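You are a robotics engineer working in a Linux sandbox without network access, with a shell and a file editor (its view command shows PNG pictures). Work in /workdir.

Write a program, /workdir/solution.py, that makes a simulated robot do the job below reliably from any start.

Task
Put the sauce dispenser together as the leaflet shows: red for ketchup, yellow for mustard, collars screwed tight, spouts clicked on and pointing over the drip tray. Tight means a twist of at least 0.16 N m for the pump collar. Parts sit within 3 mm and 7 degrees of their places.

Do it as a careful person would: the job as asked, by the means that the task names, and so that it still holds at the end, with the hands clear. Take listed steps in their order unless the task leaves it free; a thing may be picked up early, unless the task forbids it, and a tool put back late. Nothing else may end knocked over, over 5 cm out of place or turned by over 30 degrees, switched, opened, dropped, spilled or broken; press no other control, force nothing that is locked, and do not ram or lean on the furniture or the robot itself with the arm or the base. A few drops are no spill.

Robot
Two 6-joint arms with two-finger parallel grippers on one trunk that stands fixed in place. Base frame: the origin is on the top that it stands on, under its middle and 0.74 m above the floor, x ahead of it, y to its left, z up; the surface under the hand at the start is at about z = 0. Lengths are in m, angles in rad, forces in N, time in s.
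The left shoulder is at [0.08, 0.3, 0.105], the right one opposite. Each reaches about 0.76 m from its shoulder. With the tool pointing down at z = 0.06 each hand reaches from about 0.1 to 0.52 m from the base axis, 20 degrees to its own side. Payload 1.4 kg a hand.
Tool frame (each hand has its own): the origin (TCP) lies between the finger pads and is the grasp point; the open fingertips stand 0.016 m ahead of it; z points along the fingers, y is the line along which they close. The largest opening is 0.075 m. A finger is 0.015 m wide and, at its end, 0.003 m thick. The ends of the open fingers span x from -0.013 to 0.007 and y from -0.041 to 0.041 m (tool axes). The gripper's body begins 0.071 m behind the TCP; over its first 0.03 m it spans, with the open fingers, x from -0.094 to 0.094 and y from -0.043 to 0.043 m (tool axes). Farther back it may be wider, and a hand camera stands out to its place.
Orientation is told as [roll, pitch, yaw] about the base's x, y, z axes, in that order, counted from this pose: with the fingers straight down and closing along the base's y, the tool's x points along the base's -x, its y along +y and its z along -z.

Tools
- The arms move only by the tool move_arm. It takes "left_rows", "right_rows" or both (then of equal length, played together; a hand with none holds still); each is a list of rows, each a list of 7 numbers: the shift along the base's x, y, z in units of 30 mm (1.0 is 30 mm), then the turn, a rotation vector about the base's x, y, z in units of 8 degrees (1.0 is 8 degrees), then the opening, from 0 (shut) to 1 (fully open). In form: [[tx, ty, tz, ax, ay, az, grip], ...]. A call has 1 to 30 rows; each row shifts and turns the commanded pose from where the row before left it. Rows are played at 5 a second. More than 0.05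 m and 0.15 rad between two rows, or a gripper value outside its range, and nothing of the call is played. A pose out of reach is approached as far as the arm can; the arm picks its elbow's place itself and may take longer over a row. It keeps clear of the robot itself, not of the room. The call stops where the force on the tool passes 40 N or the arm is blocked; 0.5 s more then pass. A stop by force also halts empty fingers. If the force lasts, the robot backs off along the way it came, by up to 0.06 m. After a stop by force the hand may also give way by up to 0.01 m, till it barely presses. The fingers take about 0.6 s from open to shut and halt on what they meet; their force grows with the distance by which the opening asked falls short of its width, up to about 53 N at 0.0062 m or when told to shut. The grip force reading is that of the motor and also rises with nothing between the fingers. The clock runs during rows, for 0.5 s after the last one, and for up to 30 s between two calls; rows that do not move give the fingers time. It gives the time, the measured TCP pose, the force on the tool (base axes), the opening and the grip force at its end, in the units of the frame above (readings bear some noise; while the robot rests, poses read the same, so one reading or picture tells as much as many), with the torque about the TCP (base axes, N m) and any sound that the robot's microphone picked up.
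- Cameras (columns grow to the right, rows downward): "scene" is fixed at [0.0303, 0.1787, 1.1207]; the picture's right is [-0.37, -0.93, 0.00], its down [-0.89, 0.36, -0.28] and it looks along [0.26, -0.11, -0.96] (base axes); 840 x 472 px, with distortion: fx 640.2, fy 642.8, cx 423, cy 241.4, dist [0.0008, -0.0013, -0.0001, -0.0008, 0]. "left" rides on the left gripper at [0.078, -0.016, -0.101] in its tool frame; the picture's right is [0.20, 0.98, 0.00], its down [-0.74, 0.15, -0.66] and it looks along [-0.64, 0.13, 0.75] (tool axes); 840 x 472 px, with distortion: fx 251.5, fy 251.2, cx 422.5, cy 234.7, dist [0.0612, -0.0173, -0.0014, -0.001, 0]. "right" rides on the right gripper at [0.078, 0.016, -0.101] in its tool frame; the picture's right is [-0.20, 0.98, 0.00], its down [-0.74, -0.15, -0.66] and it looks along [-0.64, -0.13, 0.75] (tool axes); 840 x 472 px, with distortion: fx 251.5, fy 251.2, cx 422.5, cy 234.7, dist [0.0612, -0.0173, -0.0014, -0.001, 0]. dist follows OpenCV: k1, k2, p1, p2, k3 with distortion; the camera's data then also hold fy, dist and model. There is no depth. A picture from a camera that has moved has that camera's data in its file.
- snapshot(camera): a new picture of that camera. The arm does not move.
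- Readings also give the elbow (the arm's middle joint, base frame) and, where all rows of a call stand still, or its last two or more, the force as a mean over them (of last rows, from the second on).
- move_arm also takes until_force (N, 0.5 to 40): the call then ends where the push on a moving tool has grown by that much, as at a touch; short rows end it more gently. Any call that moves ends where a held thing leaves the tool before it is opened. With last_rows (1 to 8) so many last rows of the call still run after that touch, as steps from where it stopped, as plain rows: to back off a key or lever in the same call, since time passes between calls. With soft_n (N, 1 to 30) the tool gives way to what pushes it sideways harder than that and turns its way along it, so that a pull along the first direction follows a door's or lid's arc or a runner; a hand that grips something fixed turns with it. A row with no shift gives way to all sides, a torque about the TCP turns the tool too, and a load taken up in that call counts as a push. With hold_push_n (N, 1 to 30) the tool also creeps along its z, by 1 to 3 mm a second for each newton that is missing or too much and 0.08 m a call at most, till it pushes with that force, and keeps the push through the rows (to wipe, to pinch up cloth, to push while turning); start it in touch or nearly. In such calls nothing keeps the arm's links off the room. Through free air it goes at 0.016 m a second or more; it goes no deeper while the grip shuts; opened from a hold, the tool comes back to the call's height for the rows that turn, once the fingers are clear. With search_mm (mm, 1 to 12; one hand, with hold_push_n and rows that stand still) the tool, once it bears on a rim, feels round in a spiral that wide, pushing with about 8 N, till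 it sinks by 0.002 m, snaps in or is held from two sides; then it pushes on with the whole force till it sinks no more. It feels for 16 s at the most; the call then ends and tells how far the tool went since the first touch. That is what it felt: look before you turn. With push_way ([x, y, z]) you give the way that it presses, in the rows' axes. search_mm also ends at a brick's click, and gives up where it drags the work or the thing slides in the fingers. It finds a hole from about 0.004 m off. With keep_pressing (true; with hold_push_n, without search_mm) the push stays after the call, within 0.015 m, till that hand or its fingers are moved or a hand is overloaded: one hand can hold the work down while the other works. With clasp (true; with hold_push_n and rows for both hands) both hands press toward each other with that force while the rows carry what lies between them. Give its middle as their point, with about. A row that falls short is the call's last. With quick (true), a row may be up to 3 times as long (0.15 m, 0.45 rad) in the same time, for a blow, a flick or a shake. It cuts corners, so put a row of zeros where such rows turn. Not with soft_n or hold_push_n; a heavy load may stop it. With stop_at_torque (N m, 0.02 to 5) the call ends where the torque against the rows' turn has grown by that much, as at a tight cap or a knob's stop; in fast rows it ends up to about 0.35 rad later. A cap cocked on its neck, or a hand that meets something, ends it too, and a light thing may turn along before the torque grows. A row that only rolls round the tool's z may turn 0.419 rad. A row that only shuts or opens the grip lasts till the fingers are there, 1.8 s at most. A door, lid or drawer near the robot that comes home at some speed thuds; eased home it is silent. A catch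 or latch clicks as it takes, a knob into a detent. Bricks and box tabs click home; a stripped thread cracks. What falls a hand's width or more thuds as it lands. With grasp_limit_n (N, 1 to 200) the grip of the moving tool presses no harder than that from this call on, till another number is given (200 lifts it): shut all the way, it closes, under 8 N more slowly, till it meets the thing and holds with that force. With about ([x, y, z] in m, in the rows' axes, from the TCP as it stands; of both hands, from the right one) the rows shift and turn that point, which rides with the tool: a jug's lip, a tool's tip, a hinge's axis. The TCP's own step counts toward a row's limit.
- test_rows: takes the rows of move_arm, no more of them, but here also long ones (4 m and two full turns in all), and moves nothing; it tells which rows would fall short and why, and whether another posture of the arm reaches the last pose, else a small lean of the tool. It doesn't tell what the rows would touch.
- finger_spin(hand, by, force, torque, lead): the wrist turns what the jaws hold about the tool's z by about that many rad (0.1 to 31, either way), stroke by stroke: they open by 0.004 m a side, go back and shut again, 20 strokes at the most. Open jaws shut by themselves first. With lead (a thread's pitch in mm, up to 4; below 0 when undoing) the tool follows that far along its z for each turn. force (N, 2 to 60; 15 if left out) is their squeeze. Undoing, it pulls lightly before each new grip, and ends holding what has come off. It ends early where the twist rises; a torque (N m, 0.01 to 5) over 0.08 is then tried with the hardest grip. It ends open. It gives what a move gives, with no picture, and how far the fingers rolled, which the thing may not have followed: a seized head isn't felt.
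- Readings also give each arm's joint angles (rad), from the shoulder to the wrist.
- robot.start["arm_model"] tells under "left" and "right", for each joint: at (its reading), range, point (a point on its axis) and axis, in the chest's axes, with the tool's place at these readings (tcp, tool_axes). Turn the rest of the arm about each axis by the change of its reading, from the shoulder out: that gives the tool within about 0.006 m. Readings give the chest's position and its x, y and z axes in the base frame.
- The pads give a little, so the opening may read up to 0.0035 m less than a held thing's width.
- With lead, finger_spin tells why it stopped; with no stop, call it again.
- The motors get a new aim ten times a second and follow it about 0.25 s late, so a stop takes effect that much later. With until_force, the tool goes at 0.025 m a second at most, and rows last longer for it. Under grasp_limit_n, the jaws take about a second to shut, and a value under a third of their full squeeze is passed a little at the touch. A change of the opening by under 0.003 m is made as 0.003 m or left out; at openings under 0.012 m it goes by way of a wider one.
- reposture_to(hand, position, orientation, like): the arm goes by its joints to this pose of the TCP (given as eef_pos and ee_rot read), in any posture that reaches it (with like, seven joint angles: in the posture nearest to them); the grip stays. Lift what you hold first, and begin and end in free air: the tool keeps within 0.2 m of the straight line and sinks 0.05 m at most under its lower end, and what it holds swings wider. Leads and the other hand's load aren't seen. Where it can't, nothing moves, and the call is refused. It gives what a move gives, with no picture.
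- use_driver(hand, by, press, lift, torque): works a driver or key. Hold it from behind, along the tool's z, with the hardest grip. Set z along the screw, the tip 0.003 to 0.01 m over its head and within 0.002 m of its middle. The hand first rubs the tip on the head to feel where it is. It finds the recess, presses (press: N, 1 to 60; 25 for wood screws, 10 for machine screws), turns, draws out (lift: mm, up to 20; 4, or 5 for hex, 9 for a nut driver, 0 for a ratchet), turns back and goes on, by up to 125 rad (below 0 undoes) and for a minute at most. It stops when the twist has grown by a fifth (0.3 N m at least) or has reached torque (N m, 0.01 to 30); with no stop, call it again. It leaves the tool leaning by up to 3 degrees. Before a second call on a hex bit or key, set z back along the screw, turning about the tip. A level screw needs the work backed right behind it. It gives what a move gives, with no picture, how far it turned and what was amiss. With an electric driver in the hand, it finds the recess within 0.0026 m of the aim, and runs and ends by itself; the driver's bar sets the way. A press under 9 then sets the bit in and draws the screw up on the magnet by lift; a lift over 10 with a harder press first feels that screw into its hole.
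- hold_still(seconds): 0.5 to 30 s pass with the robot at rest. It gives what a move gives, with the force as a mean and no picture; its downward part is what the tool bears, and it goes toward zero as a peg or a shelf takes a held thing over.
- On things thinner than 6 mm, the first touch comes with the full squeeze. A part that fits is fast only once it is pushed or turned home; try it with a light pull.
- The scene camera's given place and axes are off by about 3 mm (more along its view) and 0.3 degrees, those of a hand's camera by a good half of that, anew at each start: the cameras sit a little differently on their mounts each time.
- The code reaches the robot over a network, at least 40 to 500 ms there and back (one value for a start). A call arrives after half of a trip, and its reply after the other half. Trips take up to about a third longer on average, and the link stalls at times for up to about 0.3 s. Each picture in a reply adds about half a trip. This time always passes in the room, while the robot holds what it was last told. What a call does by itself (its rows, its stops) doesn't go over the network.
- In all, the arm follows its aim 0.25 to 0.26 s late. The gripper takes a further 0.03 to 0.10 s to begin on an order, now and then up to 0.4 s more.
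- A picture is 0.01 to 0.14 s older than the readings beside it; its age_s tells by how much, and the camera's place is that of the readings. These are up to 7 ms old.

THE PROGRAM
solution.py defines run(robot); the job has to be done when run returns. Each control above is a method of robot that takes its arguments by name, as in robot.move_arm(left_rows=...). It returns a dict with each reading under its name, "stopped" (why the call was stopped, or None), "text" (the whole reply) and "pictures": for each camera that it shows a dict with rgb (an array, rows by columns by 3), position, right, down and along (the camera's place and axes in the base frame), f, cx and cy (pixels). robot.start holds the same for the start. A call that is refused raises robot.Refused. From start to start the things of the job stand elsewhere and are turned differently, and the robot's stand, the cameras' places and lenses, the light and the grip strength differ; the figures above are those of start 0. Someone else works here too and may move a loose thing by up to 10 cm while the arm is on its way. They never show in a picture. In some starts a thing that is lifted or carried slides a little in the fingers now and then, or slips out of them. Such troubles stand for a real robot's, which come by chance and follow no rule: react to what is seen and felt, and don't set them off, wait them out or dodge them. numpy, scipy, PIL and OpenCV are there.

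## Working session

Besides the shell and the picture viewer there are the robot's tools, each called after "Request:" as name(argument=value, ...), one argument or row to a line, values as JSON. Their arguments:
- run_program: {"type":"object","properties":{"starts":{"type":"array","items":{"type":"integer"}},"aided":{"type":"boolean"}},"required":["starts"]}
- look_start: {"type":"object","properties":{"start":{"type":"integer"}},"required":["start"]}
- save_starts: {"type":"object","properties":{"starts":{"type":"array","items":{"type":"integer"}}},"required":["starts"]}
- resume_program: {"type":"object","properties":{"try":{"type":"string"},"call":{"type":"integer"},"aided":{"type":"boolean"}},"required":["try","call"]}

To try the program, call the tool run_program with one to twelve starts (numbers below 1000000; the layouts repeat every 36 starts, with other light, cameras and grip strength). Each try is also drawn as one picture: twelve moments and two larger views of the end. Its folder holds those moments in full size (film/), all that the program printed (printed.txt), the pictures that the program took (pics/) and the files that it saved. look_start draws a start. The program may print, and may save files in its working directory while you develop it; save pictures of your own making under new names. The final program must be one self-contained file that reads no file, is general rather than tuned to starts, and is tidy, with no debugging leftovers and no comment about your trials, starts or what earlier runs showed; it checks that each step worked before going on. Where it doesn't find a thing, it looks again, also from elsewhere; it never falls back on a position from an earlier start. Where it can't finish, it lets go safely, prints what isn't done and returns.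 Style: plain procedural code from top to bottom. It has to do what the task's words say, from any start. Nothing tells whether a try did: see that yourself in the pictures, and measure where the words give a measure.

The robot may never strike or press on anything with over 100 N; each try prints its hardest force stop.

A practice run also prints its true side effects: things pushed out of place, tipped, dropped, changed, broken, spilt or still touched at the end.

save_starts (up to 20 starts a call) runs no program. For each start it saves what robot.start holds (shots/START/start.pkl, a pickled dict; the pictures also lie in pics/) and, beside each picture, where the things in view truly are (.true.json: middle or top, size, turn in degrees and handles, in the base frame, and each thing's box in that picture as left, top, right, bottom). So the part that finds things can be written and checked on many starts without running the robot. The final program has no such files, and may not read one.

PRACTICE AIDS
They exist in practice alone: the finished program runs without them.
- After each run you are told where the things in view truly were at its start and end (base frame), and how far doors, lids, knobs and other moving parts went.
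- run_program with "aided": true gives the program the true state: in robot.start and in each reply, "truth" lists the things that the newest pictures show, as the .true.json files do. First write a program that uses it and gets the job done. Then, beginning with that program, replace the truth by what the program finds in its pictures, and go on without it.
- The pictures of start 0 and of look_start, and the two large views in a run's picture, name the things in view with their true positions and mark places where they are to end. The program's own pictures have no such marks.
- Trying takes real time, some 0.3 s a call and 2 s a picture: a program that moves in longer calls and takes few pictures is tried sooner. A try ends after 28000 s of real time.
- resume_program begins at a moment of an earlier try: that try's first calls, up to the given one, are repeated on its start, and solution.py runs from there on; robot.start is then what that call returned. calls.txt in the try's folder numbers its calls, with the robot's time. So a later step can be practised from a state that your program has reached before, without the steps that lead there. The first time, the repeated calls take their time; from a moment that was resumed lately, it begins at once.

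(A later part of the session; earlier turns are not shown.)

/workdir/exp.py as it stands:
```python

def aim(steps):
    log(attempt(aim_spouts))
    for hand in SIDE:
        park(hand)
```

Request:
run_program(
  starts=[49,53,23,7,25,18,30,6,12],
  aided=true,
)

```text
start 49: the program ran to its end; ended at 245 s after 125 calls; force stops 0; side effects: none; picture: runs/031_start49/film.png
truly, at the start (base frame, m): sauce dispenser middle [0.368, 0.162, 0.052], turned 102.0 degrees; drip tray middle [0.562, 0.437, 0.011], turned -156.0 degrees; pump barrel middle [0.545, 0.025, 0.049], turned -135.0 degrees; valve ball middle [0.367, -0.109, 0.01], turned 134.0 degrees; pump spring middle [0.548, 0.324, 0.02], turned 75.0 degrees; pump plunger middle [0.525, -0.063, 0.04], turned -55.0 degrees; pump barrel middle [0.249, -0.248, 0.049], turned -73.0 degrees; valve ball middle [0.524, -0.235, 0.01], turned 123.0 degrees; pump spring middle [0.421, -0.003, 0.02], turned 25.0 degrees; pump plunger middle [0.388, 0.346, 0.04], turned 179.0 degrees; pump collar middle [0.325, 0.482, 0.02], turned -41.0 degrees; pump spout middle [0.243, 0.375, 0.015], turned 55.0 degrees; pump collar middle [0.403, -0.253, 0.02], turned -118.0 degrees; pump spout middle [0.277, -0.052, 0.015], turned -114.0 degrees; ball rest middle [0.48, -0.16, 0.007], turned -90.0 degrees; leaflet middle [0.698, 0.142, 0.133], turned -90.0 degrees
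truly, at the end (base frame, m): sauce dispenser middle [0.368, 0.162, 0.052], turned 102.0 degrees; drip tray middle [0.419, 0.171, 0.015], turned 102.0 degrees; pump barrel middle [0.545, 0.025, 0.049], turned -135.0 degrees; valve ball middle [0.367, -0.109, 0.01], turned 134.0 degrees; pump spring middle [0.548, 0.324, 0.02], turned 75.0 degrees; pump plunger middle [0.525, -0.063, 0.04], turned -55.0 degrees; pump barrel middle [0.249, -0.248, 0.049], turned -73.0 degrees; valve ball middle [0.524, -0.235, 0.01], turned 123.0 degrees; pump spring middle [0.421, -0.003, 0.02], turned 25.0 degrees; pump plunger middle [0.388, 0.346, 0.04], turned 179.0 degrees; pump collar middle [0.325, 0.482, 0.02], turned -41.0 degrees; pump spout middle [0.243, 0.375, 0.015], turned 55.0 degrees; pump collar middle [0.403, -0.253, 0.02], turned -118.0 degrees; pump spout middle [0.277, -0.052, 0.015], turned -114.0 degrees
The dispenser is put together.

start 53: the program ran to its end; ended at 245 s after 130 calls; force stops 0; side effects: none; picture: runs/031_start53/film.png
truly, at the start (base frame, m): sauce dispenser middle [0.359, 0.03, 0.052], turned -90.0 degrees; drip tray middle [0.541, 0.234, 0.011], turned -76.0 degrees; valve ball middle [0.353, -0.146, 0.01], turned 11.0 degrees; pump spring middle [0.196, 0.329, 0.02], turned 39.0 degrees; pump plunger middle [0.553, -0.039, 0.04], turned 7.0 degrees; pump barrel middle [0.212, -0.075, 0.049], turned -37.0 degrees; valve ball middle [0.559, 0.049, 0.01], turned 53.0 degrees; pump spring middle [0.481, 0.028, 0.02], turned 9.0 degrees; pump plunger middle [0.402, 0.36, 0.04], turned -97.0 degrees; pump collar middle [0.323, 0.321, 0.02], turned -65.0 degrees; pump spout middle [0.233, 0.203, 0.015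], turned -100.0 degrees; pump collar middle [0.179, -0.167, 0.02], turned 4.0 degrees; pump spout middle [0.538, -0.128, 0.015], turned 37.0 degrees; ball rest middle [0.48, -0.26, 0.007], turned -90.0 degrees; leaflet middle [0.709, 0.084, 0.133], turned -92.0 degrees
truly, at the end (base frame, m): sauce dispenser middle [0.358, 0.03, 0.052], turned -90.0 degrees; drip tray middle [0.305, 0.029, 0.015], turned -90.0 degrees; pump barrel middle [0.557, 0.474, 0.049], turned -1.0 degrees; valve ball middle [0.353, -0.146, 0.01], turned 11.0 degrees; pump spring middle [0.196, 0.329, 0.02], turned 39.0 degrees; pump plunger middle [0.553, -0.039, 0.04], turned 7.0 degrees; pump barrel middle [0.212, -0.075, 0.049], turned -37.0 degrees; valve ball middle [0.559, 0.049, 0.01], turned 53.0 degrees; pump spring middle [0.481, 0.028, 0.02], turned 9.0 degrees; pump plunger middle [0.402, 0.36, 0.04], turned -97.0 degrees; pump collar middle [0.323, 0.321, 0.02], turned -65.0 degrees; pump spout middle [0.233, 0.203, 0.015], turned -100.0 degrees; pump collar middle [0.179, -0.167, 0.02], turned 4.0 degrees; pump spout middle [0.538, -0.128, 0.015], turned 37.0 degrees
The dispenser is put together.

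start 23: the program ran to its end; ended at 248 s after 123 calls; force stops 0; side effects: none; picture: runs/031_start23/film.png
truly, at the start (base frame, m): sauce dispenser middle [0.278, -0.028, 0.052], turned 169.0 degrees; drip tray middle [0.532, 0.303, 0.011], turned -105.0 degrees; pump barrel middle [0.488, -0.039, 0.049], turned 77.0 degrees; valve ball middle [0.576, -0.289, 0.01], turned -35.0 degrees; pump spring middle [0.121, 0.174, 0.02], turned -154.0 degrees; pump plunger middle [0.377, -0.327, 0.04], turned 56.0 degrees; pump barrel middle [0.25, -0.183, 0.049], turned 18.0 degrees; valve ball middle [0.48, -0.431, 0.01], turned 176.0 degrees; pump spring middle [0.57, -0.382, 0.02], turned 3.0 degrees; pump plunger middle [0.545, -0.132, 0.04], turned 55.0 degrees; pump collar middle [0.413, 0.35, 0.02], turned -1.0 degrees; pump spout middle [0.406, 0.25, 0.015], turned 154.0 degrees; pump collar middle [0.357, -0.41, 0.02], turned 15.0 degrees; pump spout middle [0.196, -0.263, 0.015], turned -109.0 degrees; ball rest middle [0.48, -0.36, 0.007], turned -90.0 degrees; leaflet middle [0.7, -0.033, 0.133], turned -91.0 degrees
truly, at the end (base frame, m): sauce dispenser middle [0.278, -0.028, 0.052], turned 169.0 degrees; drip tray middle [0.288, 0.025, 0.015], turned 169.0 degrees; pump barrel middle [0.488, -0.039, 0.049], turned 77.0 degrees; valve ball middle [0.576, -0.289, 0.01], turned -35.0 degrees; pump spring middle [0.121, 0.174, 0.02], turned -154.0 degrees; pump plunger middle [0.377, -0.327, 0.04], turned 56.0 degrees; pump barrel middle [0.25, -0.183, 0.049], turned 18.0 degrees; valve ball middle [0.48, -0.431, 0.01], turned 176.0 degrees; pump spring middle [0.57, -0.382, 0.02], turned 3.0 degrees; pump plunger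 middle [0.545, -0.132, 0.04], turned 55.0 degrees; pump collar middle [0.413, 0.35, 0.02], turned -1.0 degrees; pump spout middle [0.406, 0.25, 0.015], turned 154.0 degrees; pump collar middle [0.357, -0.41, 0.02], turned 15.0 degrees; pump spout middle [0.196, -0.263, 0.015], turned -109.0 degrees; ball rest middle [0.48, -0.36, 0.007], turned -90.0 degrees
The dispenser is put together.

start 7: the program ran to its end; ended at 331 s after 202 calls; force stops 0; side effects: none; picture: runs/031_start7/film.png
truly, at the start (base frame, m): sauce dispenser middle [0.333, 0.298, 0.052], turned 9.0 degrees; drip tray middle [0.779, 0.31, 0.011], turned -37.0 degrees; pump barrel middle [0.614, 0.352, 0.049], turned -150.0 degrees; valve ball middle [0.272, -0.183, 0.01], turned -46.0 degrees; pump spring middle [0.46, 0.172, 0.02], turned -87.0 degrees; pump plunger middle [0.554, 0.076, 0.04], turned -136.0 degrees; pump barrel middle [0.232, -0.246, 0.049], turned -28.0 degrees; valve ball middle [0.438, -0.054, 0.01], turned -57.0 degrees; pump spring middle [0.267, 0.066, 0.02], turned -13.0 degrees; pump plunger middle [0.559, 0.191, 0.04], turned 92.0 degrees; pump collar middle [0.631, 0.502, 0.02], turned 103.0 degrees; pump spout middle [0.437, 0.512, 0.015], turned -148.0 degrees; pump collar middle [0.469, 0.017, 0.02], turned 129.0 degrees; pump spout middle [0.149, -0.038, 0.015], turned -39.0 degrees; ball rest middle [0.297, -0.099, 0.007], turned -135.0 degrees; yellow mustard refill middle [0.233, -0.516, 0.13], turned -130.0 degrees
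truly, at the end (base frame, m): sauce dispenser middle [0.333, 0.298, 0.052], turned 9.0 degrees; drip tray middle [0.342, 0.248, 0.015], turned 9.0 degrees; pump barrel middle [0.241, 0.122, 0.049], turned 174.0 degrees; valve ball middle [0.272, -0.183, 0.01], turned -46.0 degrees; pump spring middle [0.46, 0.172, 0.02], turned -87.0 degrees; pump plunger middle [0.554, 0.076, 0.04], turned -136.0 degrees; pump barrel middle [0.232, -0.246, 0.049], turned -28.0 degrees; valve ball middle [0.438, -0.054, 0.01], turned -57.0 degrees; pump spring middle [0.267, 0.066, 0.02], turned -13.0 degrees; pump plunger middle [0.559, 0.191, 0.04], turned 92.0 degrees; pump collar middle [0.631, 0.502, 0.02], turned 103.0 degrees; pump spout middle [0.437, 0.512, 0.015], turned -148.0 degrees; pump collar middle [0.469, 0.017, 0.02], turned 129.0 degrees; pump spout middle [0.149, -0.038, 0.015], turned -39.0 degrees; yellow mustard refill middle [0.233, -0.516, 0.13], turned -130.0 degrees; ball rest middle [0.297, -0.099, 0.007], turned -135.0 degrees
The dispenser is put together.

start 25: the program ran to its end; ended at 375 s after 200 calls; force stops 0; side effects: none; picture: runs/031_start25/film.png
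truly, at the start (base frame, m): sauce dispenser middle [0.416, 0.121, 0.052], turned -135.0 degrees; drip tray middle [0.784, 0.19, 0.011], turned 162.0 degrees; pump barrel middle [0.604, 0.207, 0.049], turned -75.0 degrees; valve ball middle [0.247, -0.09, 0.01], turned -141.0 degrees; pump spring middle [0.395, 0.295, 0.02], turned 122.0 degrees; pump plunger middle [0.332, -0.07, 0.04], turned -131.0 degrees; pump barrel middle [0.184, -0.03, 0.049], turned -99.0 degrees; valve ball middle [0.379, -0.24, 0.01], turned 52.0 degrees; pump spring middle [0.174, -0.146, 0.02], turned -86.0 degrees; pump plunger middle [0.426, 0.434, 0.04], turned 14.0 degrees; pump collar middle [0.615, 0.411, 0.02], turned -2.0 degrees; pump spout middle [0.561, 0.033, 0.015], turned -129.0 degrees; pump collar middle [0.307, -0.276, 0.02], turned 23.0 degrees; pump spout middle [0.502, -0.011, 0.015], turned 54.0 degrees; ball rest middle [0.297, -0.17, 0.007], turned -135.0 degrees; leaflet middle [0.666, -0.126, 0.133], turned -134.0 degrees
truly, at the end (base frame, m): sauce dispenser middle [0.416, 0.121, 0.052], turned -135.0 degrees; drip tray middle [0.38, 0.16, 0.015], turned -135.0 degrees; pump barrel middle [0.604, 0.207, 0.049], turned -75.0 degrees; valve ball middle [0.247, -0.09, 0.01], turned -141.0 degrees; pump spring middle [0.395, 0.295, 0.02], turned 122.0 degrees; pump plunger middle [0.332, -0.07, 0.04], turned -131.0 degrees; pump barrel middle [0.184, -0.03, 0.049], turned -99.0 degrees; valve ball middle [0.379, -0.24, 0.01], turned 52.0 degrees; pump spring middle [0.174, -0.146, 0.02], turned -86.0 degrees; pump plunger middle [0.426, 0.434, 0.04], turned 14.0 degrees; pump collar middle [0.615, 0.411, 0.02], turned -2.0 degrees; pump spout middle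 [0.561, 0.033, 0.015], turned -129.0 degrees; pump collar middle [0.307, -0.276, 0.02], turned 23.0 degrees; pump spout middle [0.502, -0.011, 0.015], turned 54.0 degrees; yellow mustard refill middle [0.233, -0.587, 0.13], turned -130.0 degrees; ball rest middle [0.297, -0.17, 0.007], turned -135.0 degrees
Setback: the tray slipped out of the fingers
The dispenser is put together.

start 18: the program ran to its end; ended at 246 s after 126 calls; force stops 0; side effects: none; picture: runs/031_start18/film.png
truly, at the start (base frame, m): sauce dispenser middle [0.369, 0.126, 0.052], turned -89.0 degrees; drip tray middle [0.497, 0.544, 0.011], turned 98.0 degrees; pump barrel middle [0.571, 0.216, 0.049], turned -44.0 degrees; valve ball middle [0.387, -0.06, 0.01], turned -150.0 degrees; pump spring middle [0.328, -0.037, 0.02], turned -28.0 degrees; pump plunger middle [0.388, -0.222, 0.04], turned 161.0 degrees; pump barrel middle [0.531, 0.063, 0.049], turned 60.0 degrees; valve ball middle [0.567, -0.139, 0.01], turned -17.0 degrees; pump spring middle [0.232, 0.106, 0.02], turned -91.0 degrees; pump plunger middle [0.393, 0.355, 0.04], turned -130.0 degrees; pump collar middle [0.281, 0.568, 0.02], turned 51.0 degrees; pump spout middle [0.242, 0.314, 0.015], turned 132.0 degrees; pump collar middle [0.484, -0.313, 0.02], turned -109.0 degrees; pump spout middle [0.274, -0.094, 0.015], turned -1.0 degrees; ball rest middle [0.48, -0.16, 0.007], turned -90.0 degrees; yellow mustard refill middle [0.73, -0.5, 0.13], turned -85.0 degrees
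truly, at the end (base frame, m): sauce dispenser middle [0.369, 0.126, 0.052], turned -89.0 degrees; drip tray middle [0.317, 0.123, 0.015], turned 92.0 degrees; pump barrel middle [0.571, 0.216, 0.049], turned -44.0 degrees; valve ball middle [0.387, -0.06, 0.01], turned -150.0 degrees; pump spring middle [0.328, -0.037, 0.02], turned -28.0 degrees; pump plunger middle [0.388, -0.222, 0.04], turned 161.0 degrees; pump barrel middle [0.531, 0.063, 0.049], turned 60.0 degrees; valve ball middle [0.567, -0.139, 0.01], turned -17.0 degrees; pump spring middle [0.232, 0.106, 0.02], turned -91.0 degrees; pump plunger middle [0.393, 0.355, 0.04], turned -130.0 degrees; pump collar middle [0.281, 0.568, 0.02], turned 51.0 degrees; pump spout middle [0.242, 0.314, 0.015], turned 132.0 degrees; pump collar middle [0.484, -0.313, 0.02], turned -109.0 degrees; pump spout middle [0.274, -0.094, 0.015], turned -1.0 degrees
The dispenser is put together.

start 30: the program ran to its end; ended at 268 s after 120 calls; force stops 0; side effects: none; picture: runs/031_start30/film.png
truly, at the start (base frame, m): sauce dispenser middle [0.192, -0.048, 0.052], turned -84.0 degrees; drip tray middle [0.536, 0.099, 0.011], turned 89.0 degrees; pump barrel middle [0.498, 0.385, 0.049], turned -139.0 degrees; valve ball middle [0.42, -0.078, 0.01], turned 114.0 degrees; pump spring middle [0.531, 0.302, 0.02], turned -57.0 degrees; pump plunger middle [0.456, -0.415, 0.04], turned -63.0 degrees; pump barrel middle [0.445, 0.049, 0.049], turned 3.0 degrees; valve ball middle [0.534, -0.136, 0.01], turned 155.0 degrees; pump spring middle [0.432, -0.154, 0.02], turned 118.0 degrees; pump plunger middle [0.213, 0.129, 0.04], turned -107.0 degrees; pump collar middle [0.332,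 0.398, 0.02], turned 119.0 degrees; pump spout middle [0.404, 0.221, 0.015], turned -77.0 degrees; pump collar middle [0.359, -0.245, 0.02], turned -23.0 degrees; pump spout middle [0.347, 0.045, 0.015], turned 146.0 degrees; ball rest middle [0.48, -0.26, 0.007], turned -90.0 degrees; leaflet middle [0.725, 0.045, 0.133], turned -90.0 degrees
truly, at the end (base frame, m): sauce dispenser middle [0.192, -0.048, 0.052], turned -84.0 degrees; drip tray middle [0.141, -0.052, 0.015], turned 96.0 degrees; pump barrel middle [0.498, 0.385, 0.049], turned -139.0 degrees; valve ball middle [0.42, -0.078, 0.01], turned 114.0 degrees; pump spring middle [0.531, 0.302, 0.02], turned -57.0 degrees; pump plunger middle [0.456, -0.415, 0.04], turned -63.0 degrees; pump barrel middle [0.445, 0.049, 0.049], turned 3.0 degrees; valve ball middle [0.534, -0.136, 0.01], turned 155.0 degrees; pump spring middle [0.432, -0.154, 0.02], turned 118.0 degrees; pump plunger middle [0.213, 0.129, 0.04], turned -107.0 degrees; pump collar middle [0.332, 0.398, 0.02], turned 119.0 degrees; pump spout middle [0.404, 0.221, 0.015], turned -77.0 degrees; pump collar middle [0.359, -0.245, 0.02], turned -23.0 degrees; pump spout middle [0.347, 0.045, 0.015], turned 146.0 degrees
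The dispenser is put together.

start 6: the program ran to its end; ended at 227 s after 133 calls; force stops 0; side effects: none; picture: runs/031_start6/film.png
truly, at the start (base frame, m): sauce dispenser middle [0.246, 0.048, 0.052], turned -173.0 degrees; drip tray middle [0.407, 0.357, 0.011], turned -90.0 degrees; pump barrel middle [0.289, 0.331, 0.049], turned 150.0 degrees; valve ball middle [0.476, -0.208, 0.01], turned -18.0 degrees; pump spring middle [0.5, 0.231, 0.02], turned -82.0 degrees; pump plunger middle [0.521, -0.065, 0.04], turned -33.0 degrees; pump barrel middle [0.444, 0.125, 0.049], turned -75.0 degrees; valve ball middle [0.488, -0.163, 0.01], turned -6.0 degrees; pump spring middle [0.195, -0.115, 0.02], turned 40.0 degrees; pump plunger middle [0.146, 0.209, 0.04], turned -164.0 degrees; pump collar middle [0.196, 0.44, 0.02], turned -6.0 degrees; pump spout middle [0.287, 0.248, 0.015], turned -99.0 degrees; pump collar middle [0.344, -0.093, 0.02], turned -175.0 degrees; pump spout middle [0.313, -0.322, 0.015], turned -44.0 degrees; ball rest middle [0.43, -0.21, 0.007], turned -90.0 degrees; leaflet middle [0.659, 0.154, 0.133], turned -92.0 degrees
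truly, at the end (base frame, m): sauce dispenser middle [0.246, 0.048, 0.052], turned -173.0 degrees; drip tray middle [0.241, 0.1, 0.015], turned -173.0 degrees; pump barrel middle [0.289, 0.331, 0.049], turned 150.0 degrees; valve ball middle [0.476, -0.208, 0.01], turned -18.0 degrees; pump spring middle [0.5, 0.231, 0.02], turned -82.0 degrees; pump plunger middle [0.521, -0.065, 0.04], turned -33.0 degrees; pump barrel middle [0.444, 0.125, 0.049], turned -75.0 degrees; valve ball middle [0.488, -0.163, 0.01], turned -6.0 degrees; pump spring middle [0.195, -0.115, 0.02], turned 40.0 degrees; pump plunger middle [0.146, 0.209, 0.04], turned -164.0 degrees; pump collar middle [0.196, 0.44, 0.02], turned -6.0 degrees; pump spout middle [0.287, 0.248, 0.015], turned -99.0 degrees; pump collar middle [0.344, -0.093, 0.02], turned -175.0 degrees; pump spout middle [0.313, -0.322, 0.015], turned -44.0 degrees
The dispenser is put together.

start 12: the program ran to its end; ended at 388 s after 250 calls; force stops 0; side effects: none; picture: runs/031_start12/film.png
truly, at the start (base frame, m): sauce dispenser middle [0.37, 0.139, 0.052], turned -136.0 degrees; drip tray middle [0.607, 0.249, 0.011], turned -141.0 degrees; pump barrel middle [0.523, 0.315, 0.049], turned 131.0 degrees; valve ball middle [0.384, -0.035, 0.01], turned 93.0 degrees; pump spring middle [0.33, 0.328, 0.02], turned 47.0 degrees; pump plunger middle [0.114, -0.197, 0.04], turned -47.0 degrees; pump barrel middle [0.539, 0.111, 0.049], turned 22.0 degrees; valve ball middle [0.262, -0.047, 0.01], turned 40.0 degrees; pump spring middle [0.293, -0.236, 0.02], turned 150.0 degrees; pump plunger middle [0.591, 0.377, 0.04], turned 66.0 degrees; pump collar middle [0.827, 0.363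, 0.02], turned -65.0 degrees; pump spout middle [0.459, 0.438, 0.015], turned -145.0 degrees; pump collar middle [0.188, -0.084, 0.02], turned 40.0 degrees; pump spout middle [0.025, -0.151, 0.015], turned -54.0 degrees; ball rest middle [0.262, -0.134, 0.007], turned -135.0 degrees; yellow mustard refill middle [0.198, -0.552, 0.13], turned -130.0 degrees
truly, at the end (base frame, m): sauce dispenser middle [0.37, 0.139, 0.052], turned -136.0 degrees; drip tray middle [0.334, 0.178, 0.015], turned -136.0 degrees; pump barrel middle [0.523, 0.315, 0.049], turned 131.0 degrees; valve ball middle [0.384, -0.035, 0.01], turned 93.0 degrees; pump spring middle [0.33, 0.328, 0.02], turned 47.0 degrees; pump plunger middle [0.114, -0.197, 0.04], turned -47.0 degrees; pump barrel middle [0.539, 0.111, 0.049], turned 22.0 degrees; valve ball middle [0.262, -0.047, 0.01], turned 40.0 degrees; pump spring middle [0.293, -0.236, 0.02], turned 150.0 degrees; pump plunger middle [0.591, 0.377, 0.04], turned 66.0 degrees; pump collar middle [0.827, 0.363, 0.02], turned -65.0 degrees; pump spout middle [0.459, 0.438, 0.015], turned -145.0 degrees; pump collar middle [0.188, -0.084, 0.02], turned 40.0 degrees; pump spout middle [0.025, -0.151, 0.015], turned -54.0 degrees; yellow mustard refill middle [0.198, -0.552, 0.13], turned -130.0 degrees; ball rest middle [0.262, -0.134, 0.007], turned -135.0 degrees
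Setback: the tray is no longer where it was
Setback: the tray is no longer where it was
Setback: the tray slipped out of the fingers
The dispenser is put together.
```

```bash
cd /workdir && ls && wc -l src/* && ls runs | tail -20 && cat build.py && cat st.sh lv.sh
```

```text
an.py
ba.py
ba2.py
ba3.py
build.py
cal1.pkl
cal2.pkl
cal3.pkl
cal4.pkl
calib.py
cl.py
cm.py
cp.py
crop.py
dev.py
e.py
ed.py
errm.py
exp.py
exp1.py
exp_old.py
hv.py
hx.py
hx2.py
jl.py
lg.py
lv.sh
maps.py
mont.py
o1.txt
o2.txt
off.py
old
picks.pkl
pics
pl.py
rel.py
rp.py
runs
shots
show.py
sl.py
solution.py
src
st.sh
start0
sv.py
t.py
t1.py
t2.py
t3.py
t4.py
t5.py
t6.py
tr.py
v
why.py
why2.py
    74 src/a_head.py
   169 src/b_shapes.py
   111 src/c_arm.py
   164 src/d_motion.py
   251 src/e_sight.py
   144 src/f_plan.py
   317 src/g_find.py
   130 src/h_calib.py
   203 src/i_grasp.py
   732 src/j_handle.py
   178 src/k_job.py
  2473 total
028_start7
029_start20
029_start23
029_start34
029_start35
029_start47
029_start49
029_start50
029_start51
029_start53
030_start12
031_start12
031_start18
031_start23
031_start25
031_start30
031_start49
031_start53
031_start6
031_start7
"""build.py final | dev [RUN CALL [function in exp.py]]"""
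import sys,glob,os
def source(dev,resume=None):
    s=''.join(open(f).read() for f in sorted(glob.glob('/workdir/src/*.py')))
    if not dev: return ''.join(l for l in s.splitlines(True) if '#DEV' not in l)
    return s+open('/workdir/dev.py').read()+f'\nRESUME = {resume!r}\n'+f"STEPS[:] = STEPS[:{os.environ.get('N', 13)}]\n"+(open('/workdir/exp.py').read() if resume and len(resume)>2 else '')
if __name__=='__main__':
    a=sys.argv[2:]
    s=source(sys.argv[1]=='dev',(a[0],int(a[1]),*a[2:]) if a else None); compile(s,'solution.py','exec')
    open('/workdir/solution.py','w').write(s); print(len(s.splitlines()),'lines')
#!/bin/bash
# st.sh RUNPREFIX : one line per start
for d in runs/$1_*; do
  echo "$(basename $d) $(tail -n1 $d/dbg.txt | cut -c1-40) done $(grep -c DONE $d/dbg.txt) | $(grep 'SETBACK\|Error' $d/dbg.txt | sed -E 's/^\[([0-9]+) [0-9]+s\] SETBACK (the )?/\1 /' | cut -c1-42 | head -${2:-8} | tr '\n' ';')"
done
#!/bin/bash
# lv.sh RUN FROM TO [exclude pattern]
awk -v a=$2 -v b=$3 '{n=substr($1,2)+0; if(n>=a&&n<=b) print}' runs/$1/dbg.txt | grep -v "None stops so far\|${4:-  found}" | sed -E 's/array//g; s/ +/ /g; s/pump //' | cut -c1-190
```

```bash
cd /workdir && grep -h -E "walls|slid" runs/031_*/dbg.txt | cut -c1-200 | head -60
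```

```text
[211 336s]     slid? 0.6 0.89 [ 0.498  1.006  0.09   1.384 -0.512 -0.217]
[217 341s]     slid? 0.71 0.82 [ 0.085  0.156 -0.664  0.367  0.154  0.431]
[232 354s]   slid [-9.  -4.   0.8] (5, np.int64(12)) [-4.8  0.4  2.7] [11.3  3.9 -0.5] [-0.2, 0.1, 1.3]
[233 356s]   slid [-4.  -4.   0.8] (5, np.int64(12)) [-3.5  0.1  2.6] [11.9  4.5 -0.7] [1.5, 1.3, 0.8]
[234 357s]   slid [ 1.  -4.   0.8] (5, np.int64(12)) [-0.2 -1.7  2.6] [12.2  4.9 -0.8] [1.7, 0.9, 2.0]
[235 359s]   slid [ 6.  -4.   0.8] (5, np.int64(12)) [ 2.  -2.7  2.7] [12.4  5.8 -0.8] [-1.9, 2.2, 2.0]
[236 360s]   slid [11.  -4.   0.8] (5, np.int64(12)) [ 2.2 -3.1  2.7] [12.4  6.  -0.8] [3.1, 3.9, 4.6]
[237 362s]   slid [16.  -4.   0.8] (5, np.int64(12)) [ 2.4 -3.8  2.6] [13.   7.5 -0.8] [1.6, 7.4, 4.5]
[238 365s]   slid [-1.1 -4.   0.8] (-2, np.int64(12)) [ 0.8 -3.3  5.2] [12.3 -1.9  0.1] [-3.6, -0.3, 2.5]
[239 367s]   slid [-1.1  1.   0.8] (-2, np.int64(12)) [ 0.8 -3.1  5.7] [12.7 -2.2  0.1] [1.8, -0.7, 5.8]
[240 369s]   slid [-1.1  6.   0.8] (-2, np.int64(12)) [-0.1 -1.2  5.5] [13.3 -2.1  0.4] [1.1, -1.3, 2.0]
[241 371s]   slid [-1.1 11.   0.8] (-2, np.int64(12)) [-0.9  1.7  5.8] [14.4 -1.7 -0.3] [1.1, -1.3, 0.3]
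[242 374s]   slid [-1.1  1.7  0.8] (-2.5, 0) [-0.4  0.8  6.2] [ 1.1 -2.5 -0.5] [1.0, -0.3, 2.6]
[243 376s]   slid [-6.1  1.7  0.8] (-2.5, 0) [-2.1  1.   6.5] [ 0.8 -2.6 -0.2] [-1.5, -1.2, 2.7]
[244 378s]   slid [-11.1   1.7   0.8] (-2.5, 0) [-2.7  2.6  8.9] [ 0.3 -3.4 -0.7] [-2.2, -2.6, 3.4]
[245 380s]   slid [-16.1   1.7   0.8] (-2.5, 0) [-3.3  2.5 11.5] [ 0.3 -4.3 -0.7] [-4.5, -4.0, 4.0]
[245 380s]   walls 2.3792051135680254 1.7020594232738453 -3.334883013195025
[246 382s]   slid [-0.5 -1.3  0.8] (0, 0) [-0.1  2.1  6.3] [ 0.2 -0.7 -0.4] [1.1, 2.4, 1.7]
[90 191s]     slid? 0.42 0.79 [-0.606  0.277 -0.63   0.43   0.479  0.038]
[90 191s]     slid? 0.79 0.83 [-0.064 -0.055 -0.221 -0.218 -0.086 -0.039]
[109 210s]   slid [-9.  -4.   4.3] (5, np.int64(12)) [-7.6 -1.6  1.9] [11.3 -5.   0.5] [-0.6, 0.1, -0.5]
[110 212s]   slid [-4.  -4.   4.3] (5, np.int64(12)) [-4.9 -2.1  2. ] [11.3 -5.   0.7] [1.1, -1.3, -1.1]
[111 214s]   slid [ 1.  -4.   4.3] (5, np.int64(12)) [ 0.7 -2.4  2.1] [11.6 -5.1  0.5] [0.0, -0.7, -0.6]
[112 215s]   slid [ 6.  -4.   4.3] (5, np.int64(12)) [ 1.6 -3.2  2.9] [12.  -5.9  0.4] [-0.8, -1.2, -0.2]
[113 217s]   slid [11.  -4.   4.3] (5, np.int64(12)) [ 1.7 -3.1  2.7] [12.2 -6.8  0.2] [-1.0, 0.3, -0.9]
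[114 220s]   slid [-1.8 -4.   4.3] (-2, np.int64(12)) [ 0.6 -2.   8.2] [11.7  1.7  0. ] [-1.2, 2.5, 1.1]
[115 221s]   slid [-1.8  1.   4.3] (-2, np.int64(12)) [ 0.7 -0.6  7.5] [12.5  2.   0.3] [0.6, -0.3, 2.4]
[116 223s]   slid [-1.8  6.   4.3] (-2, np.int64(12)) [0.1 2.  7.3] [13.   2.1  0.9] [1.0, 0.3, 2.6]
[117 225s]   slid [-1.8 11.   4.3] (-2, np.int64(12)) [-0.9  3.5  7.7] [13.6  2.   0.2] [2.9, 0.7, 1.9]
[118 227s]   slid [-1.8 16.   4.3] (-2, np.int64(12)) [-0.5  4.6  7.6] [14.3  1.9 -0.2] [3.2, 0.6, -0.8]
[119 231s]   slid [-1.8  4.6  4.3] (-2.5, 0) [0.4 3.6 9.2] [0.9 2.7 0.1] [-1.1, 1.2, 1.2]
[120 233s]   slid [-6.8  4.6  4.3] (-2.5, 0) [-1.6  4.  11. ] [ 0.4  3.2 -0.2] [-0.1, 1.9, 0.5]
[121 235s]   slid [-11.8   4.6   4.3] (-2.5, 0) [-2.3  4.7 11.7] [-0.   3.7  0.2] [-0.1, 3.8, 1.0]
[121 235s]   walls 1.7216144170160153 4.568850285872245 -2.285316625117231
[122 237s]   slid [-0.3  1.6  4.3] (0, 0) [0.1 3.4 7.4] [0.  0.5 0.3] [0.5, -0.9, 1.4]
[88 192s]     slid? 0.6 0.72 [-0.927 -0.129 -0.221 -0.284  1.086 -0.214]
[106 213s]   slid [-9.  -4.   2.3] (5, np.int64(12)) [-5.5 -1.6  3.6] [11.6  4.4 -0.4] [-0.3, -0.4, 0.9]
[107 214s]   slid [-4.  -4.   2.3] (5, np.int64(12)) [-4.8 -2.4  3.6] [11.9  5.1 -0.5] [1.2, 1.7, 1.4]
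[108 216s]   slid [ 1.  -4.   2.3] (5, np.int64(12)) [-1.6 -4.3  3.6] [12.2  5.4 -0.7] [1.8, -1.0, 1.5]
[109 218s]   slid [ 6.  -4.   2.3] (5, np.int64(12)) [ 1.2 -4.7  3.6] [12.2  5.9 -0.3] [2.0, -1.1, 0.8]
[110 220s]   slid [11.  -4.   2.3] (5, np.int64(12)) [ 1.3 -4.7  4. ] [12.3  6.8 -0.2] [1.3, 0.3, 0.6]
[111 222s]   slid [-2.2 -4.   2.3] (-2, np.int64(12)) [-0.2 -3.4  5. ] [11.8 -1.7  0.2] [-1.3, 0.0, 2.8]
[112 224s]   slid [-2.2  1.   2.3] (-2, np.int64(12)) [-0.7 -2.   5.5] [12.4 -1.9 -0.2] [1.1, -1.1, 1.2]
[113 226s]   slid [-2.2  6.   2.3] (-2, np.int64(12)) [-1.6  1.   5.3] [12.5 -2.  -0.7] [0.9, -2.4, 1.8]
[114 228s]   slid [-2.2 11.   2.3] (-2, np.int64(12)) [-2.1  1.9  5.4] [13.5 -2.  -0.3] [-0.4, -2.3, 0.8]
[115 232s]   slid [-2.2  1.9  2.3] (-2.5, 0) [-2.2  0.8  5.7] [ 0.7 -2.  -0.4] [-0.4, 0.5, 0.7]
[116 234s]   slid [-7.2  1.9  2.3] (-2.5, 0) [-3.   1.6  6.8] [ 0.3 -2.4 -0.4] [-1.8, 0.7, 1.5]
[117 236s]   slid [-12.2   1.9   2.3] (-2.5, 0) [-3.3  2.5  6.5] [-0.1 -3.1 -0.5] [-4.9, 2.0, 0.8]
[118 238s]   slid [-17.2   1.9   2.3] (-2.5, 0) [-3.7  2.5  9.3] [-0.3 -4.1 -0.5] [-4.6, 1.9, 1.4]
[118 238s]   walls 1.2703195433739627 1.8577492514518166 -3.7408005874694226
[119 240s]   slid [-1.2 -1.1  2.3] (0, 0) [0.1 1.4 6.4] [-0.2 -0.4 -0.5] [-0.4, 0.5, 2.0]
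[134 261s]     slid? 0.8 0.85 [ 0.381  0.393  0.069  0.08  -0.073  0.231]
[176 331s]     slid? 0.58 0.68 [-0.264 -0.113 -0.066 -0.084 -0.064  0.031]
[184 341s]   slid [-9.  -4.   2.8] (5, np.int64(12)) [-7.2 -0.6  4.4] [11.7  4.8 -0.5] [-1.3, 0.3, 0.6]
[185 342s]   slid [-4.  -4.   2.8] (5, np.int64(12)) [-5.2 -1.1  4.4] [11.7  4.8 -0.7] [0.3, 0.7, 1.9]
[186 344s]   slid [ 1.  -4.   2.8] (5, np.int64(12)) [-4.3 -2.2  4.6] [11.8  5.4 -0.7] [1.4, 0.5, 2.6]
[187 346s]   slid [ 6.  -4.   2.8] (5, np.int64(12)) [-3.2 -3.1  4.6] [11.8  6.3 -0.6] [1.2, 3.2, 2.9]
[188 349s]   slid [-6.7 -4.   2.8] (-2, np.int64(12)) [-4.4 -5.   5. ] [12.4 -1.5 -0.3] [-2.0, -1.1, 1.7]
[189 351s]   slid [-6.7  1.   2.8] (-2, np.int64(12)) [-4.2 -2.   6.5] [12.7 -1.9 -0.6] [-1.8, -1.1, 1.3]
[190 353s]   slid [-6.7  6.   2.8] (-2, np.int64(12)) [-4.4  1.7  6. ] [13.1 -1.8 -0.5] [0.2, -2.5, 1.8]
```

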